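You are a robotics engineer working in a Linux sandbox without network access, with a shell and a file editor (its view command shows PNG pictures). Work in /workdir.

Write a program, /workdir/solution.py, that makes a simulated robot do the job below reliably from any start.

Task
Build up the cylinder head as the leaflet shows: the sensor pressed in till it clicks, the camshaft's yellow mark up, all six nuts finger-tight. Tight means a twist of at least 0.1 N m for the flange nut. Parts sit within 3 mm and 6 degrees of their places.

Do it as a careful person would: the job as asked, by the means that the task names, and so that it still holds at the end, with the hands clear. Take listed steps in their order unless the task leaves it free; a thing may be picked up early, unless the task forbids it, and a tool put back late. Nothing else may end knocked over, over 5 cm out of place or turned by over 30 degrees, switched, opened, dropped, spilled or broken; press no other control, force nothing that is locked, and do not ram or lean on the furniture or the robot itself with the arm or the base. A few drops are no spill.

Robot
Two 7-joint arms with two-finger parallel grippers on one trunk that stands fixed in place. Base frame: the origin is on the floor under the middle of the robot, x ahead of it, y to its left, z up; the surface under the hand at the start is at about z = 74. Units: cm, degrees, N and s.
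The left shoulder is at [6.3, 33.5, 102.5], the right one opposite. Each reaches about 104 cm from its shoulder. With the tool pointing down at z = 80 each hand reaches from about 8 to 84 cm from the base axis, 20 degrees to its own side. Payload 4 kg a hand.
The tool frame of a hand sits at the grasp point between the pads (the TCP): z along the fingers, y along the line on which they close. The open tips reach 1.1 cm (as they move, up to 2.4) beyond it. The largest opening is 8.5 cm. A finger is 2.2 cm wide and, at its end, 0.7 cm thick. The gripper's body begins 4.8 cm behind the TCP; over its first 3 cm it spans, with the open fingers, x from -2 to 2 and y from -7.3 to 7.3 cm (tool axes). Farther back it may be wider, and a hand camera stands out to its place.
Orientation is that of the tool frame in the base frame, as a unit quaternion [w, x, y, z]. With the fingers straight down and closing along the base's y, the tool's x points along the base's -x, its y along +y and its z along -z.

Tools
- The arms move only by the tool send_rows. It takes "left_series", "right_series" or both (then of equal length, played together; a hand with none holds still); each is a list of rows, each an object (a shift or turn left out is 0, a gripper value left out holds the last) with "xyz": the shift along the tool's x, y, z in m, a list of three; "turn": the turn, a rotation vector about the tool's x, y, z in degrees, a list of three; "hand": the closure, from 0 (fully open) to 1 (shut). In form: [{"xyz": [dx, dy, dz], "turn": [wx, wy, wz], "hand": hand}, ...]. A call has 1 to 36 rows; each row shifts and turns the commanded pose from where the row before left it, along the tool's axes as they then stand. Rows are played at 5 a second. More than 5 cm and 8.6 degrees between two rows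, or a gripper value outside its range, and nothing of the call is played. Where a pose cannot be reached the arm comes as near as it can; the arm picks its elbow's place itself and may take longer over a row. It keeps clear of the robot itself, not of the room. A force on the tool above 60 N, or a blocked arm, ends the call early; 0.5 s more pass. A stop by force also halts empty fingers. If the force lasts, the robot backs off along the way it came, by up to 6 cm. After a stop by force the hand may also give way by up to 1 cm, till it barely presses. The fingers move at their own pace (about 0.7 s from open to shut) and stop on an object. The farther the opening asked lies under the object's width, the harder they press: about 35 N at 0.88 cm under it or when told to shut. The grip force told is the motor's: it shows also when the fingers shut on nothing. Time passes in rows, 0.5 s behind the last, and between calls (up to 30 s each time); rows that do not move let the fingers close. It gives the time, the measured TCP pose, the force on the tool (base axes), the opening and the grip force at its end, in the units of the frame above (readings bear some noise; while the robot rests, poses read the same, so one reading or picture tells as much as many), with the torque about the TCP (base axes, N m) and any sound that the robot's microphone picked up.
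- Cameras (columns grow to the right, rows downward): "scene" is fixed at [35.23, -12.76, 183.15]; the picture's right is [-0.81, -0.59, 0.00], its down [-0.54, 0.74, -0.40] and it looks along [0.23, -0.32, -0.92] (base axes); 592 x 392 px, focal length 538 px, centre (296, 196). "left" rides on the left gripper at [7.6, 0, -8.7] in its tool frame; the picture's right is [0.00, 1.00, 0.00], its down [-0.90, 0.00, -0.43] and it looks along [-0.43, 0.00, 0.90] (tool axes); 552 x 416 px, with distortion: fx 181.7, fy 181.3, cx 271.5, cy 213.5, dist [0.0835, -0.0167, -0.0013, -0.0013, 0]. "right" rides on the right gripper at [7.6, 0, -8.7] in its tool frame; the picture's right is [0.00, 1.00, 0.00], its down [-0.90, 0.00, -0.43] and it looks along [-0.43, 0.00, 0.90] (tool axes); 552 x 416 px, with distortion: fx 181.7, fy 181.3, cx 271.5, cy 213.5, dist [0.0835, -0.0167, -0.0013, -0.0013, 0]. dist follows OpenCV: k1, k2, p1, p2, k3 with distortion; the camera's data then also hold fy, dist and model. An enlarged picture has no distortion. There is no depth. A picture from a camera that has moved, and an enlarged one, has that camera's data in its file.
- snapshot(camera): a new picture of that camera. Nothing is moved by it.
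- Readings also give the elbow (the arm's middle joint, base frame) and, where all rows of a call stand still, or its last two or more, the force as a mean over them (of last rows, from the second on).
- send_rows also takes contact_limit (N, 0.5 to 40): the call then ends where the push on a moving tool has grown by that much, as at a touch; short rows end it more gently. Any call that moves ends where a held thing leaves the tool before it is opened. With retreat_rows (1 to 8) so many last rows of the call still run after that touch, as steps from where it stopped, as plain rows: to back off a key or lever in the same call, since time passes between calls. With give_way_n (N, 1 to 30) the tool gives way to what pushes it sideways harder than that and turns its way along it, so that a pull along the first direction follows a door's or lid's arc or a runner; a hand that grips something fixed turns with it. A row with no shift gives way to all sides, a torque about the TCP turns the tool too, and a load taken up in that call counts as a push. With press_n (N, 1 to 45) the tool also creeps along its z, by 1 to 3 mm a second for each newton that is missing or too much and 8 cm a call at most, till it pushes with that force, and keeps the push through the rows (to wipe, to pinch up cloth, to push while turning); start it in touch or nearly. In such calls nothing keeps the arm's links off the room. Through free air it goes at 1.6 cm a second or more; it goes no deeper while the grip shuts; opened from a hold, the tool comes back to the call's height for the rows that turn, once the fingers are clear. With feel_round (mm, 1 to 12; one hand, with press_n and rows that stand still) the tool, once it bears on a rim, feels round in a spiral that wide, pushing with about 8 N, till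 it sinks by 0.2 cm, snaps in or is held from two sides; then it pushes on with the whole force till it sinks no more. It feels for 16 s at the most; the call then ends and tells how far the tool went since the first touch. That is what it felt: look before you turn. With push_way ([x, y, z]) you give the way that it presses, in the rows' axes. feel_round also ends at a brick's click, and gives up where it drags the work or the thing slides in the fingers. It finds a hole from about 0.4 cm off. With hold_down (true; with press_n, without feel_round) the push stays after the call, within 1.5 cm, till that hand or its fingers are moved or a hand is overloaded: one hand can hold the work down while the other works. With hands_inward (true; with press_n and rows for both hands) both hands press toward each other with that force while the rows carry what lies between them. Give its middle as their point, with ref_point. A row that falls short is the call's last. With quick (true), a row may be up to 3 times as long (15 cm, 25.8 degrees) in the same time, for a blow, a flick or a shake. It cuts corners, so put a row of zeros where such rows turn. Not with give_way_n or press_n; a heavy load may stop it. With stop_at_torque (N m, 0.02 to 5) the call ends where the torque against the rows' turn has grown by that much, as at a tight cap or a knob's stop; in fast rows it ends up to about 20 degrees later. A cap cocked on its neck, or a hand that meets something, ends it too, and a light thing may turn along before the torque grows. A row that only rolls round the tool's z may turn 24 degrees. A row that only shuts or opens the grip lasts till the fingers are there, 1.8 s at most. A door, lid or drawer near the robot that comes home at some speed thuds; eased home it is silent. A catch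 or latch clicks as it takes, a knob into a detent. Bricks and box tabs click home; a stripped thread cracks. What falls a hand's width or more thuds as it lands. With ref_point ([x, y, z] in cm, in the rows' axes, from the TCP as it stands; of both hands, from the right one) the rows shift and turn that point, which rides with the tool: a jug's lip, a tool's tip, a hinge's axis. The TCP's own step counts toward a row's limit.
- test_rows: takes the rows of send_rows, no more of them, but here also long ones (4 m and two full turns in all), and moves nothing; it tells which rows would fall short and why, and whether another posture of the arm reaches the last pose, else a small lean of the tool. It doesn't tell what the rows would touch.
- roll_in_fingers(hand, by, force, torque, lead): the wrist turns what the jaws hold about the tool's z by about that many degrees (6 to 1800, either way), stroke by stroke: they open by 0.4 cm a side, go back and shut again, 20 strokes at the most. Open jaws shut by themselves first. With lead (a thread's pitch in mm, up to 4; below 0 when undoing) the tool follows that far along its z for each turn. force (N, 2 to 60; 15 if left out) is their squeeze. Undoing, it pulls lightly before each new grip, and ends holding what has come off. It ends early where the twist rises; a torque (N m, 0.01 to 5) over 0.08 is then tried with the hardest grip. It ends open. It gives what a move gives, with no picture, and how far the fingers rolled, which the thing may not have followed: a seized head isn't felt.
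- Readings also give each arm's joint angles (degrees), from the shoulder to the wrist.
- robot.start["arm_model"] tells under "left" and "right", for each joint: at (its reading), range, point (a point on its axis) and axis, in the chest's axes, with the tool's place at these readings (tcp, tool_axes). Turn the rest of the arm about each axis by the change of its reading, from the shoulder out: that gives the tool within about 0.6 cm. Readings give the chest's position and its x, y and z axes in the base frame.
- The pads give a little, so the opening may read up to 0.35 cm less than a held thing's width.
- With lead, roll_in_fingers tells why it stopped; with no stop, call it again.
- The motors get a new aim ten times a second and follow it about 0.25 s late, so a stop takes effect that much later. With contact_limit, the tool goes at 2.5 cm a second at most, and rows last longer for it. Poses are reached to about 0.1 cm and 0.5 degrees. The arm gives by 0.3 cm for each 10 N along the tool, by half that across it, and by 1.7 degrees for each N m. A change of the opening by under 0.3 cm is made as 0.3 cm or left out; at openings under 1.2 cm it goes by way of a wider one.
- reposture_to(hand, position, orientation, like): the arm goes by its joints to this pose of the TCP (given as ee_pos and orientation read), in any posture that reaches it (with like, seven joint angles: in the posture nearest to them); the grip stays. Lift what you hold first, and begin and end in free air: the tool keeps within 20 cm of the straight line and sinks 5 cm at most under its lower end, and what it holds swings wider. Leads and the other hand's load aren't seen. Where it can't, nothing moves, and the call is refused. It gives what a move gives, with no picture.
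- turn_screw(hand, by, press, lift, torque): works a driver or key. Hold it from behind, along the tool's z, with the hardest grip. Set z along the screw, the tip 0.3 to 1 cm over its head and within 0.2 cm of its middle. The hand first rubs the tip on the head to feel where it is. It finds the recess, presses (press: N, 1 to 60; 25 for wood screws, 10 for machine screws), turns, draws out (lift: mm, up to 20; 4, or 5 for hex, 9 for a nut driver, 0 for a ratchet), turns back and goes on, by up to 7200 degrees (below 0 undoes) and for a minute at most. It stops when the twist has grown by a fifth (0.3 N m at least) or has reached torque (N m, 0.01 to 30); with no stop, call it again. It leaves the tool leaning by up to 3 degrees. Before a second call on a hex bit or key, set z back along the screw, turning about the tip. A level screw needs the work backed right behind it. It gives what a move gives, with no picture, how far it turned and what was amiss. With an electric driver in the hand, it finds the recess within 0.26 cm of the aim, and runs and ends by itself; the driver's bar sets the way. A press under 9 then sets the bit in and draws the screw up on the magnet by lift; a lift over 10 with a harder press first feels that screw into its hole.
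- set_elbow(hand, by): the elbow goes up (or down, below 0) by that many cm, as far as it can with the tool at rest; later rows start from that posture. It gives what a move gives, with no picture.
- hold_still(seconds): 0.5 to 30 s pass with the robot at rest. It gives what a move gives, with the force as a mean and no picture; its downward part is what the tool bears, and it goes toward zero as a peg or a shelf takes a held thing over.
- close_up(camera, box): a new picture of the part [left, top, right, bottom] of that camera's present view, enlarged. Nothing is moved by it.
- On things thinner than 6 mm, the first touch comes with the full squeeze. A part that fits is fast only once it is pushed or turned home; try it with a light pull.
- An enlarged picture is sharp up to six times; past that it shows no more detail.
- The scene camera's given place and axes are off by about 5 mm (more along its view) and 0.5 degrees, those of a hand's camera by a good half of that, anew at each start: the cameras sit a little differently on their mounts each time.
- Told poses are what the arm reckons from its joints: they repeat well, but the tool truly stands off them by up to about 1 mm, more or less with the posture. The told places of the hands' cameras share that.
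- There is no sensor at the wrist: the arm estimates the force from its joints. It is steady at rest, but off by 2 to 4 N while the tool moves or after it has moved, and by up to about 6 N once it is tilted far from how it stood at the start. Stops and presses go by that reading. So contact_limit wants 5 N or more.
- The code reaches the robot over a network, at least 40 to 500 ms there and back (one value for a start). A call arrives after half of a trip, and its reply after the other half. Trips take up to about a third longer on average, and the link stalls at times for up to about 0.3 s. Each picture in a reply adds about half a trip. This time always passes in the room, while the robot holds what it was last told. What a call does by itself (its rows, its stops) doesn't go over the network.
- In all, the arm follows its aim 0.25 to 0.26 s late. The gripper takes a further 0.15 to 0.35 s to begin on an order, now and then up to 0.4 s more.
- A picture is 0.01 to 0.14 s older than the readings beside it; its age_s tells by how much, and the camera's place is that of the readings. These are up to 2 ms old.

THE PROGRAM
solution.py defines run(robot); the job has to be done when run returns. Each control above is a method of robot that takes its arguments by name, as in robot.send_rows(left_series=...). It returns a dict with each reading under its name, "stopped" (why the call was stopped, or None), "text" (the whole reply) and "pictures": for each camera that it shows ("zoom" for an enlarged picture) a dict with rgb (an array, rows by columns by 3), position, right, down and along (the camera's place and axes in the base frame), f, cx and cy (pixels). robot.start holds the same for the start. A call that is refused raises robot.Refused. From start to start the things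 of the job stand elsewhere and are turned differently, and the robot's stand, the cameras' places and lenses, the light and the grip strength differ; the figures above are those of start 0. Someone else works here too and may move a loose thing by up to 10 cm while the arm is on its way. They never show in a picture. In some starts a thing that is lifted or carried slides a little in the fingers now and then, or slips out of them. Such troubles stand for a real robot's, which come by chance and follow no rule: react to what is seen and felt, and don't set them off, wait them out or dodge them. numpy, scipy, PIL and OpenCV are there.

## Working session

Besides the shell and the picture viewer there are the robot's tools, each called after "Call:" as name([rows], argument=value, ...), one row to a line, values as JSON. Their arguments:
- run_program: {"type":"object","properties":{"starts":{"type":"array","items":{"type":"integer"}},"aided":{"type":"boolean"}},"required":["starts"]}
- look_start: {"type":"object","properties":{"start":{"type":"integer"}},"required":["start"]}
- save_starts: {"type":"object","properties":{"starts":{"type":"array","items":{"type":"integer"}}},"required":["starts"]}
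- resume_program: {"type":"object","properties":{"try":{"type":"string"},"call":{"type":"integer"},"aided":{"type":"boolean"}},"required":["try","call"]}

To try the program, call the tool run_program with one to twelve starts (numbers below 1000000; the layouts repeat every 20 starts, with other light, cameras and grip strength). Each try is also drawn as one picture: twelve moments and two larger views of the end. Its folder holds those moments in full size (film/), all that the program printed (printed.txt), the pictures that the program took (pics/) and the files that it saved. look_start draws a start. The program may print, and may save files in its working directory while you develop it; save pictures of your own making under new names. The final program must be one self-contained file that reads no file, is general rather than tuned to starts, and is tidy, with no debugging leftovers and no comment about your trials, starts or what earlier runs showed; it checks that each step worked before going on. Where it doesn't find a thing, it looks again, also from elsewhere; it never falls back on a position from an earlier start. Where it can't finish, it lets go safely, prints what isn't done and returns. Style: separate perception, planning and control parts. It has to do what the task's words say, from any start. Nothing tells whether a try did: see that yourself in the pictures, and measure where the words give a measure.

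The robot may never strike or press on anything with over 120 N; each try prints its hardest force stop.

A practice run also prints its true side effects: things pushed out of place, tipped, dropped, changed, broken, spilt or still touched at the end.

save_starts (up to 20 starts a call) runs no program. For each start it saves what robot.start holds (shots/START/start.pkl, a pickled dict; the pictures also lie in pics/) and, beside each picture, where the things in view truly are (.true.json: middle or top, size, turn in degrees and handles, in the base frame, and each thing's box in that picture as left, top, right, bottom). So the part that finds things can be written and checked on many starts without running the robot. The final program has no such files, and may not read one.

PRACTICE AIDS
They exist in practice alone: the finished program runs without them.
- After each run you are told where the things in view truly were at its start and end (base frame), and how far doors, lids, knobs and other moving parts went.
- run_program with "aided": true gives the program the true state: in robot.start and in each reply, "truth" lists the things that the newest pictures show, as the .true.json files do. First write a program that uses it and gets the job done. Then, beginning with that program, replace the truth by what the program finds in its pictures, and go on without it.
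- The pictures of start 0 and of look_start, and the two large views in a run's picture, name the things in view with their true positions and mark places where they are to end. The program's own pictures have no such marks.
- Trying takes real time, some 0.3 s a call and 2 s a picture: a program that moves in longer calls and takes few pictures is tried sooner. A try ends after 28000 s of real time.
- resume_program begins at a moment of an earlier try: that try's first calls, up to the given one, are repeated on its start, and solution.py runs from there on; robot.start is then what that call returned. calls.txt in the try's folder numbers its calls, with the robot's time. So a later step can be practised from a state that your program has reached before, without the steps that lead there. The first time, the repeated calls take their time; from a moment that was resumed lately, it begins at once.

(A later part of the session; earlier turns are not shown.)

View /workdir/v/m.png

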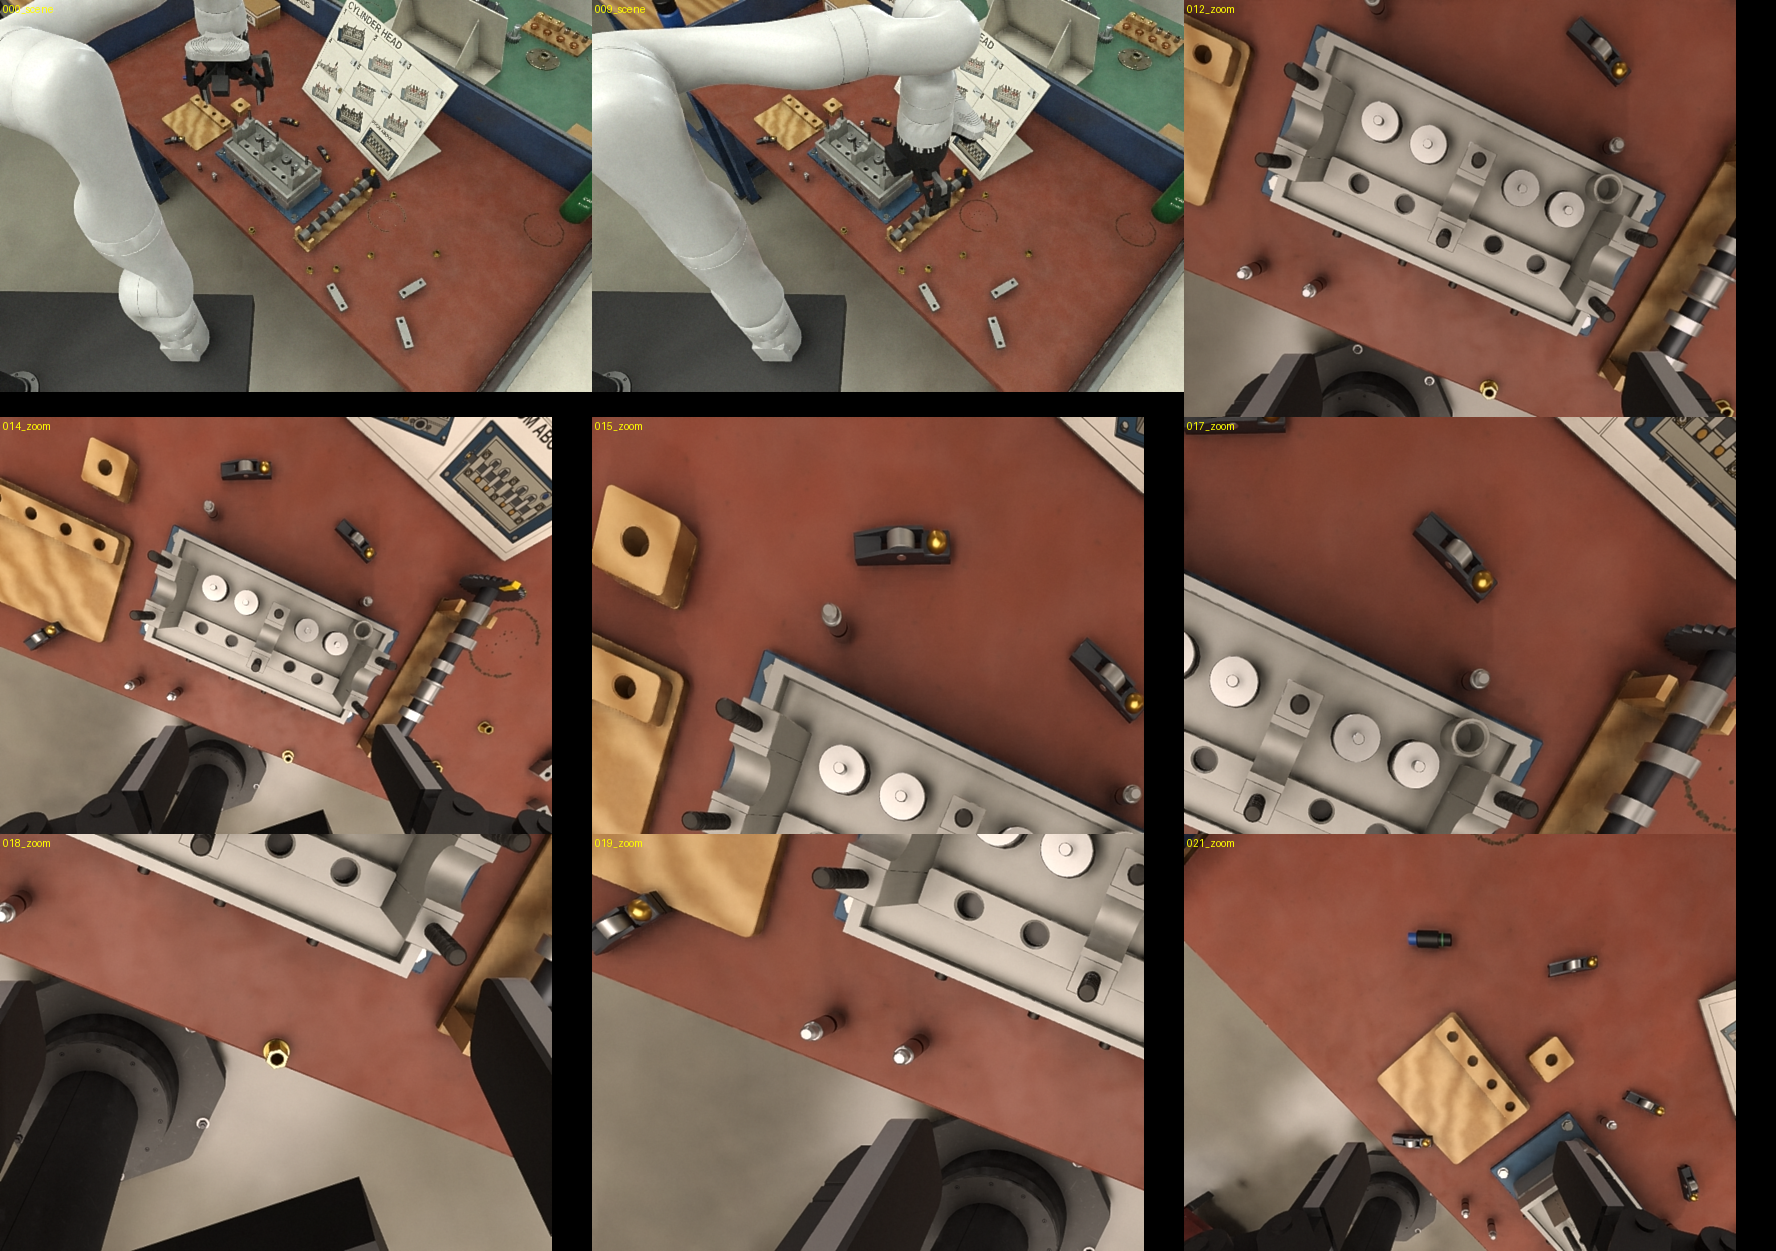

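```bash
cd /workdir && ls && wc -l src/*.py && cat src/50_job.py
```

```text
__pycache__
a1.py
a10.py
a11.py
a12.py
a13.py
a14.py
a15.py
a16.py
a17.py
a18.py
a19.py
a2.py
a20.py
a3.py
a4.py
a5.py
a6.py
a7.py
a8.py
a9.py
b1.py
b2.py
b3.py
b4.py
both.sh
build.sh
bund.pkl
bund.py
c1.py
c10.py
c11.py
c12.py
c2.py
c3.py
c4.py
c5.py
c6.py
c7.py
c8.py
c9.py
chaos.py
d1.py
d2.py
d3.py
d4.py
d5.py
d6.py
dev0.py
drops.py
dv.py
e1.py
e2.py
e3.py
e4.py
e5.py
e6.py
e7.py
e8.py
ed.py
exp_arm.py
f1.py
fing.pkl
fitdev.py
fitfing.py
fithead.py
fithead2.py
fitparts.py
fp2.py
g1.py
g2.py
g3.py
gmm.py
grid.py
head_p.pkl
heads.pkl
heads20.pkl
hook.py
lab.py
leaf.py
lib.py
mc.py
mc2.py
mkscenes.py
mont.py
nuts.py
part.py
pfit.py
pics
rp.py
rp2.py
runs
scenes
seg.sh
shots
solution.py
src
src_v1
src_v2
src_v3
src_v4
src_v5
src_v6
src_v7
src_v8
start0
stub.py
survey_only.py
t1.py
t2.py
t3.py
t4.py
t5.py
tr.py
tri.py
unused.py
v
   102 src/00_geometry.py
   427 src/10_models.py
    91 src/15_kinds.py
   339 src/20_pictures.py
   322 src/25_scene.py
    92 src/27_checks.py
   115 src/30_reach.py
   344 src/33_holds.py
    65 src/35_routes.py
   137 src/40_arm.py
   485 src/50_job.py
  2519 total


# ======================================================================================
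# Control: looking round, and handling the parts
# ======================================================================================

NUT_TRAVEL = 0.7            # from where a nut rests on its thread down to the cap
THREAD_LEAD = 1.25          # mm
NUT_TORQUE = 0.2            # N m
PATIENCE = 16               # how many transfers and mishaps may pass before a further seat is filled
MOST_VAIN_SEARCHES = 8
SEARCH_PLACES = ((0, 2), (-34, 2), (36, 2), (-17, 14), (17, 14), (-17, -9), (17, -9), (0, 16), (0, -11),
                 (-34, 20), (36, 20), (-52, 0), (54, 0))      # in the head's frame


class Fitter:
    """The two arms at the bench. One of them works while the other is parked."""

    def __init__(self, robot):
        self.robot = robot
        self.arms = {side: Arm(robot, side) for side in ("left", "right")}
        self.arm, self.scene = self.arms["right"], None
        self.failures, self.vain_searches = [], 0

    def planner(self):
        return Planner(self.scene, {side: arm.bare_reach for side, arm in self.arms.items()}, self.failures)

    def travel(self, goal, opening=None):
        """Takes the working arm to the goal; by way of its parking place, if it has wound itself up."""
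        load = self.arm.load
        self.arm.raise_elbow()
        if self.arm.winding > 85:
            self.park()
        if self.arm.load is not load:
            raise Trouble(f"the {load.kind.name} has slipped out")
        self.cross(goal, opening)

    def cross(self, goal, opening):
        """Takes the working arm over all that is known to the goal."""
        arm, load = self.arm, self.arm.load
        pace = (3.0, 5.0) if load and load.kind is CAMSHAFT else ()
        for _ in range(3):
            if self.scene is None:
                legs = [[arm.reach.leaned_in(pose) for pose in arm.reach.swing(arm.pose, goal, arm.twist)]]
            else:
                skin = np.vstack([GRIPPER_SKIN, *([load.skin[::3]] if load else [])])
                legs = route(arm.reach, self.scene.relief(), skin, arm.pose, goal, arm.twist)
            stop = arm.follow([pose for leg in legs for pose in paced(leg, *pace)], opening)
            if stop or arm.load is not load:
                raise Trouble(stop or f"the {load.kind.name} has slipped out")
            distance, angle = gap_between(arm.pose, legs[-1][-1])
            if distance < 0.6 and angle < 2.5:
                return
            arm.raise_elbow()
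        raise Trouble("the arm did not get where it was sent")

    def park(self):
        arm = self.arm
        if gap_between(arm.pose, arm.reach.parking())[0] > 2:
            self.cross(arm.reach.parking(), None if arm.load else FULL_OPENING)
        if arm.winding > 30:
            arm.unwind()

    def use(self, side):
        if side != self.arm.side:
            self.park()
            self.arm = self.arms[side]
        return self.arm

    # --- Looking

    def overlook(self, target, height):
        """Brings a camera high over the target."""
        arm = min(self.arms.values(), key=lambda arm: arm.reach.viewpoint(target, height)[1] + (arm is not self.arm))
        self.travel(self.use(arm.side).reach.viewpoint(target, height)[0], FULL_OPENING)
        self.arm.calibrate()

    def first_views(self):
        """Views in which to look for the head."""
        for pictures in (self.robot.snapshot(camera="scene")["pictures"], self.robot.start["pictures"]):
            yield View(pictures["scene"], camera_pose(pictures["scene"]))
        for bearing in (0, -40, 40, -70, 70):
            target = carry(turn(Z, bearing), (62, 0, BENCH_HEIGHT))
            self.overlook(target, 48)
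            yield self.arm.view(target, 4)

    def survey(self):
        """Finds the head, first roughly and then from close by."""
        for self.arm in self.arms.values():
            self.park()
            self.arm.calibrate()
        for first in self.first_views():
            rough = find_head(first)
            if rough:
                self.scene, top = scene_from(first, rough), carry(rough.pose, 8 * Z)
                self.overlook(carry(rough.pose, 2 * Y), 38)
                view = self.arm.view(top, 14)
                for leeway in (1.5, 0.7, 0.2):
                    fit = head_near(view, self.scene, top, leeway)
                    self.scene.head = Thing(HEAD, levelled(fit.pose))
                if fit.support > GOOD_SUPPORT:
                    first.pose = self.scene.head.pose @ inverse(rough.pose) @ first.pose
                    self.scene = scene_from(first, self.scene.head)
                    return
        raise Trouble("the cylinder head is nowhere to be seen")

    def sweep(self, place):
        """Looks over the bench round that place for the large things. It gives close views of all else."""
        scene, place, closer = self.scene, np.r_[place[:2], self.scene.level], []
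        self.overlook(place, 36)
        unread = self.arm.view(place, 7)
        wide = copy(unread)
        scene.note_bench(wide)
        scene.observe(wide, WOODEN_KINDS)
        scene.lay_ground()
        scene.observe(wide, (CAMSHAFT,))
        spots = [patch.mean(0) for patch in scene.unexplained(wide, 0.5) if np.ptp(patch, axis=0).max() < 14]
        spots = [spot for spot in spots if np.linalg.norm(spot - place) < 30]
        while spots:
            group = [spot for spot in spots if np.linalg.norm(spot - spots[0]) < 13]
            view = self.arm.view((np.min(group, 0) + np.max(group, 0)) / 2, 15)
            closer.append(view)
            spots = [spot for spot in spots[1:] if not view.holds(view.project(spot), 3.5 * view.scale(spot))]
        return unread, closer

    def search(self, seats, *first):
        """Looks over the bench, from ever new places, till it knows of a part for each of the seats."""
        scene, wides, pending = self.scene, [], []
        scene.loose = [thing for thing in scene.loose if thing.support > FAIR_SUPPORT]
        aside = 7 * turn(Z, 137 * self.vain_searches)[:2, 0] * (self.vain_searches > 0)
        places = [*first, *carry(scene.head.pose, lifted(SEARCH_PLACES + aside, 0, 2))]
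        for place in places:
            wide, closer = self.sweep(place)
            wides, pending = wides + [wide], pending + closer
            if len(wides) == len(places) or all(map(scene.one, (CAMSHAFT, *WOODEN_KINDS))):
                while pending:
                    scene.observe(pending.pop(0), SMALL_KINDS)
                if not scene.lacks(seats):
                    return wides
        self.vain_searches += 1
        if kinds := scene.lacks(seats) - {CAMSHAFT}:
            self.search_head(kinds, aside / 2)
        return wides

    def search_head(self, kinds, aside):
        """Looks into the head for parts of these kinds that have fallen into it."""
        def view_down_on(place):
            self.overlook(place, 22)
            view = self.arm.view(place, 30)
            self.arm.correct(view, view_error(view, scene, place))
            return view

        scene, places = self.scene, lifted(np.outer((-7, 0, 7), (1, 0)) + aside, RAIL_TOP, 2)
        views = [view_down_on(place) for place in carry(scene.head.pose, places)]
        for kind in kinds:
            thing = max((fallen_in(view, scene, kind) for view in views), key=lambda thing: thing.evidence)
            if thing.support > GOOD_SUPPORT and thing.evidence > 25:
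                again = fallen_in(view_down_on(thing.middle), scene, kind)
                if again.support > FAIR_SUPPORT and np.linalg.norm(again.middle - thing.middle) < 0.7:
                    scene.loose.append(max(thing, again, key=lambda thing: thing.evidence))

    def look_at(self, thing, near, shunned=()):
        """A close view of the thing, by the working arm if it can have one."""
        for side in sorted(self.arms, key=lambda side: side != self.arm.side):
            pose = lookout(self.arms[side].reach, self.scene, thing, near, shunned)
            if pose is not None:
                self.use(side)
                self.travel(pose, FULL_OPENING)
                return self.arm.view(thing.middle, min(28, 160 / thing.kind.radius))
        raise Trouble(f"there is no view of the {thing.kind.name}")

    # --- Taking and putting

    def choose(self, seats):
        """The next transfer, planned on a fresh look at its part. A part that lies badly is pushed free first."""
        scene, kind, seen, searched = self.scene, seats[0].kind, [], False
        for _ in range(16):
            planner = self.planner()
            fresh, stale = ([thing for thing in scene.candidates(kind) if (thing in seen) == was_seen]
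                            for was_seen in (True, False))
            transfer = planner.next_transfer(fresh, seats, self.arm.side)
            if transfer and transfer.cost < MOST_COST:
                return transfer
            if stale:
                likely = planner.next_transfer(stale, seats, self.arm.side)
                thing, near = (likely.thing, likely.pick) if likely else (stale[0], self.arm.pose)
                place = thing.middle
                self.use(likely.side if likely else self.arm.side)
                scene.observe(self.look_at(thing, near), SMALL_KINDS if kind in SMALL_KINDS else (kind,), thing)
                seen += [thing for thing in scene.loose if np.linalg.norm(thing.middle - place) < 3]
            elif scene.lacks(seats) and not searched:
                searched = bool(self.search(seats, self.arm.pose[:3, 3]))
            elif way := planner.way_to_free(fresh):
                (self.haul if kind is CAMSHAFT else self.shove)(way)
                seen = []
            elif transfer:
                return transfer
            else:
                break
        raise Trouble(f"no further {kind.name} " + ("can be taken" if scene.candidates(kind) else "is to be seen"))

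    def shove(self, shove):
        """Pushes a part along with the shut fingers."""
        arm = self.use(shove.side)
        self.failures.append(shove.start)
        self.travel(moved(shove.start, HOVER * Z), 0.0)
        arm.feel(shove.start)
        if gap_between(arm.pose, shove.start)[0] < 0.3:
            arm.feel(moved(shove.start, shove.push), stride=0.3)
            gone = (arm.pose - shove.start)[:3, 3] * [1, 1, 0]
            shove.thing.pose = moved(shove.thing.pose, gone - 0.4 * unit(shove.push))
            arm.move(moved(arm.pose, -0.3 * unit(shove.push)))
        arm.move(moved(arm.pose, HOVER * Z))

    def grasp(self, transfer):
        """Grips the part, after a last look from just above it. It gives the part's pose in the tool's frame."""
        arm, thing = self.use(transfer.side), transfer.thing
        hold, back = inverse(transfer.pick) @ thing.pose, way_in(transfer.pick)
        self.failures.append(transfer.pick)
        self.travel(moved(transfer.pick, 2 * back + Z), self.planner().widest_opening(transfer))
        pose = lying_pose(arm.view(carry(transfer.pick, 2 * Z), 35), self.scene, thing)
        if pose is None:
            raise Trouble(f"the {thing.kind.name} is not where it was")
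        pick = pose @ inverse(hold)
        arm.feel(moved(pick, 2 * back), moved(pick, 0.6 * back))
        arm.feel(pick)
        if gap_between(arm.pose, pick)[0] > 0.3:
            raise Trouble(f"the fingers met something on their way to the {thing.kind.name}")
        arm.grip(0)
        if not -0.4 < arm.opening - transfer.width < 0.25:
            raise Trouble(f"the fingers did not close on the {thing.kind.name}")
        return nudge(step_between(arm.pose, pick) * [1, 0, 1, 0, 1, 0]) @ hold

    def take(self, transfer):
        hold, arm, thing = self.grasp(transfer), self.arm, transfer.thing
        arm.load = Thing(thing.kind, hold)
        self.scene.loose.remove(thing)
        if arm.move(moved(arm.pose, HOVER * Z)) or not arm.load:
            raise Trouble(f"the {thing.kind.name} did not come up")
        self.failures.pop()

    def haul(self, transfer):
        """Slides a part over the bench, with the end that is held just off it."""
        hold, arm = self.grasp(transfer), self.arm
        ends = [moved(pose, 0.5 * Z) for pose in (arm.pose, transfer.goal @ inverse(hold))]
        arm.follow(paced([arm.pose, *ends], 0.5, 1.5))
        transfer.thing.pose = arm.pose @ hold
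        self.let_go(transfer.thing.kind.play)

    def lower(self, place, goal):
        """Lowers the held part to its goal. It tells whether the part got near enough to be let go."""
        arm, hold = self.arm, self.arm.load.pose

        def height():
            return (arm.pose @ hold)[2, 3] - place.pose[2, 3]

        tool, rise = goal @ inverse(hold), goal[2, 3] - place.pose[2, 3]
        highest = min(place.drop + 0.28, max(rise + 0.3, place.entry - 1.3)) if place.entry else rise + 1.0
        arm.feel(moved(tool, (place.entry + 0.4 - rise) * Z))
        arm.feel(moved(tool, -0.2 * Z * (rise < 0.1)), stride=0.3)
        if height() > highest and place.entry and place.kind not in (FOLLOWER, CAMSHAFT):
            arm.push_down(10, feel_round=3)
        return height() < highest

    def put(self, place, goal, seats):
        """Brings the held part to its goal and lets it go. If it slides in the fingers, it may go elsewhere."""
        arm, scene = self.arm, self.scene
        for _ in range(5):
            above = place.entry + 1.2 - (goal[2, 3] - place.pose[2, 3])
            self.travel(moved(goal, above * Z) @ inverse(arm.load.pose))
            view = arm.view(carry(arm.pose, arm.load.middle), min(45, 170 / place.kind.radius))
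            arm.load, has_slid = held_pose(view, arm.pose, arm.load)
            if not has_slid:
                if place in seats:
                    arm.correct(view, view_error(view, scene, goal[:3, 3], arm.load.body.at(arm.pose)))
                self.failures.append(goal @ inverse(arm.load.pose))
                if self.lower(place, goal):
                    self.failures.pop()
                    break
                if not arm.load or arm.move(moved(arm.pose, 1.5 * Z)) or not arm.load:
                    raise Trouble(f"the {place.kind.name} has slipped out")
            place, goal = self.place_for_load(seats)
        else:
            raise Trouble(f"the {place.kind.name} does not go into its place")
        self.let_go(place.kind.play)
        place.thing = Thing(place.kind, moved(goal, (place.pose[2, 3] - goal[2, 3]) * Z))
        (scene.fitted if place in seats else scene.loose).append(place.thing)
        return place

    def place_for_load(self, seats):
        arm = self.arm
        found = self.planner().resting_place(arm.side, arm.load, arm.opening, seats)
        if found is None:
            raise Trouble(f"there is no place to set the {arm.load.kind.name} down")
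        return found

    def let_go(self, play):
        arm = self.arm
        arm.load = None
        arm.grip(arm.opening + play)
        backed = moved(arm.pose, 2 * way_in(arm.pose))
        arm.move(backed, moved(backed, 2 * Z))

    def back_off(self):
        """Takes the tool up and away from whatever went wrong."""
        arm = self.arm
        arm.send([{}] * 4)
        if arm.load:
            arm.move(moved(arm.pose, HOVER * Z))
        else:
            self.let_go(1.0 if arm.read("gripper_force") > 5 else 0.0)

    # --- Making sure of a fitted part

    def inspect(self, seat):
        """How much too high the part stands in its seat. One that sits askew counts as loose again."""
        thing, eyes = seat.thing, []
        for _ in range(3):
            view = self.look_at(thing, self.arm.pose, eyes)
            self.arm.correct(view, view_error(view, self.scene, thing.middle))
            seen = seated_pose(view, self.scene, thing)
            eyes.append(view.eye)
            off = step_between(thing.pose, seen.pose)
            askew = np.linalg.norm(off[:2]) > 0.22 or np.linalg.norm(off[3:5 if thing.kind.turns > 2 else 6]) > 3.5
            if seen.support > 0.55 and not askew:
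                thing.pose = thing.pose @ turn(Z, off[5] * (thing.kind is NUT))
                return off[2]
            if seen.support > 0.55 and len(eyes) > 1:
                self.scene.loose.append(seen)
                break
        self.scene.fitted.remove(thing)
        seat.thing = None
        raise Trouble(f"the {thing.kind.name} does not sit in its place")

    def come_down_on(self, thing, height, width, yaws):
        """Brings the fingertips straight down to that height on the thing, or till they touch."""
        found = self.planner().upright_tool(thing, height, width, yaws)
        if found is None:
            raise Trouble(f"the {thing.kind.name} cannot be reached from above")
        arm, tool = self.use(found[0]), found[1]
        self.travel(moved(tool, 2.5 * Z), 2 * width)
        arm.feel(moved(tool, 0.6 * Z))
        arm.feel(tool, stride=0.3)
        return arm

    def press(self, thing):
        """Presses the thing down with the shut fingers, harder and harder. It tells whether it clicked."""
        arm = self.come_down_on(thing, thing.kind.body.points[:, 2].max(), 0.0, range(0, 360, 15))
        arm.sounds.clear()
        for force in (20, 32, 45):
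            if not arm.sounds:
                arm.push_down(force)
        arm.move(moved(arm.pose, HOVER * Z))
        return bool(arm.sounds)

    def screw_down(self, nut, bottom):
        """Turns the nut down to that height with the fingers. It tells whether the twist came to what is asked."""
        arm = self.come_down_on(nut, 0.35, 1.3, heading(nut.pose[:3, 0]) + np.arange(0, 360, 60))
        stop = None
        while not stop and carry(arm.pose, fingertip(1.3) * Z)[2] > bottom + 0.2:
            stop = arm.roll(900, THREAD_LEAD, NUT_TORQUE)
        arm.move(moved(arm.pose, HOVER * Z))
        nut.pose = moved(nut.pose, (bottom - nut.pose[2, 3]) * Z)
        return bool(stop) and "torque" in stop

    def secure(self, seat):
        """Checks a part that has been put in, and presses or screws it home where it has to be."""
        thing, proud = seat.thing, self.inspect(seat)
        for _ in range(3):
            if thing.kind is NUT:
                thing.pose = moved(thing.pose, max(proud, 0) * Z)
                tight = self.screw_down(thing, seat.pose[2, 3] - NUT_TRAVEL)
                proud = self.inspect(seat)
                seat.fast = tight and proud < 0.25
            elif thing.kind is SENSOR:
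                clicked = self.press(thing)
                seat.fast = self.inspect(seat) < (0.3 if clicked else 0.12)
            elif proud < 0.25:
                return
            else:
                self.press(thing)
                proud = self.inspect(seat)
            if seat.fast:
                return
        raise Trouble(f"the {thing.kind.name} does not go home")

    # --- The job

    def build(self, steps):
        """Fills the seats step by step. After a mishap it takes stock and goes on."""
        seats = [seat for step in steps for seat in step]
        for wide in self.search(seats):
            self.scene.note_clutter(copy(wide))
        self.scene.lay_ground()
        doubtful, scene_of_mishap, most_filled, patience = [], None, 0, PATIENCE
        while True:
            empty = next(filter(None, ([seat for seat in step if not seat.thing] for step in steps)), [])
            doubtful = [seat for seat in doubtful if seat.thing]
            filled = sum(bool(seat.thing) for seat in seats)
            if filled > most_filled and not doubtful:
                most_filled, patience = filled, PATIENCE
            try:
                if self.arm.load:
                    self.put(*self.place_for_load([]), [])
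                elif scene_of_mishap is not None:
                    self.search(seats, scene_of_mishap)
                    scene_of_mishap = None
                elif doubtful:
                    self.secure(doubtful[0])
                    doubtful.pop(0)
                elif not empty:
                    return
                elif patience <= 0:
                    raise Trouble(f"the {empty[0].kind.name} gets no nearer to its place")
                else:
                    patience -= 1
                    transfer = self.choose(empty)
                    self.take(transfer)
                    place = self.put(transfer.seat, transfer.goal, empty)
                    if place in empty:
                        doubtful = [place] + [seat for seat in exposed(steps) if len(empty) == 1 and seat is not place]
            except Trouble:
                patience -= 1
                scene_of_mishap, doubtful = self.arm.pose[:3, 3], exposed(steps)
                self.back_off()
                if patience <= 0 or self.vain_searches > MOST_VAIN_SEARCHES:
                    raise

    def stand_clear(self):
        """Sets down what is still held, and parks the working arm."""
        for action in (lambda: self.arm.load and self.put(*self.place_for_load([]), []), self.park):
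            try:
                action()
            except Trouble:
                self.back_off()


def exposed(steps):
    """The filled seats whose parts could still be knocked out, and put back."""
    covers = {ADJUSTER: FOLLOWER, FOLLOWER: CAMSHAFT, CAMSHAFT: CAP, CAP: NUT}
    filled = [seat for step in steps for seat in step if seat.thing]
    fitted = {seat.kind for seat in filled}
    return [seat for seat in filled if not seat.fast and covers.get(seat.kind) not in fitted]


def scene_from(view, head):
    scene = Scene(head)
    scene.note_bench(view, doubt=2)
    leaflet = find_leaflet(view, head)
    scene.fixtures += [leaflet] if leaflet else []
    scene.lay_ground()
    return scene


def levelled(pose):
    return moved(turn(Z, heading(pose[:3, 0])), (*pose[:2, 3], BENCH_HEIGHT))


def seats_in(head):
    """The seats in the order of the leaflet's steps."""
    def seat(kind, place, drop, entry):
        return Seat(kind, head @ shift(*place), drop, entry)

    return ([seat(ADJUSTER, (x, BORE_Y, 5.0), 1.2, 2.2) for x in VALVE_X],
            [seat(FOLLOWER, (x, 0, 8.2), 0, 0.5) for x in VALVE_X],
            [seat(SENSOR, (*BOSS, BOSS_TOP), 0.7, 1.65)],
            [seat(CAMSHAFT, (0, 0, CAM_AXIS), 0, 4.5)],
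            [seat(CAP, (x, 0, CAM_AXIS), 1.5, 2.95) for x in TOWER_X],
            [seat(NUT, (x, y, 13.8), 0, 0.45) for x in TOWER_X for y in both(STUD_Y)])


def run(robot):
    fitter, steps = Fitter(robot), seats_in(np.eye(4))
    try:
        fitter.survey()
        steps = seats_in(fitter.scene.head.pose)
        fitter.build(steps)
    except Trouble as trouble:
        undone = Counter(seat.kind.name for step in steps for seat in step
                         if not seat.thing or (seat.kind in (SENSOR, NUT) and not seat.fast))
        print(f"Giving up: {trouble}. Not done:", ", ".join(f"{count} x {name}" for name, count in undone.items()))
    else:
        print("Done: all parts were seen in their places, the sensor is home and the nuts are tight.")
    finally:
        fitter.stand_clear()
```

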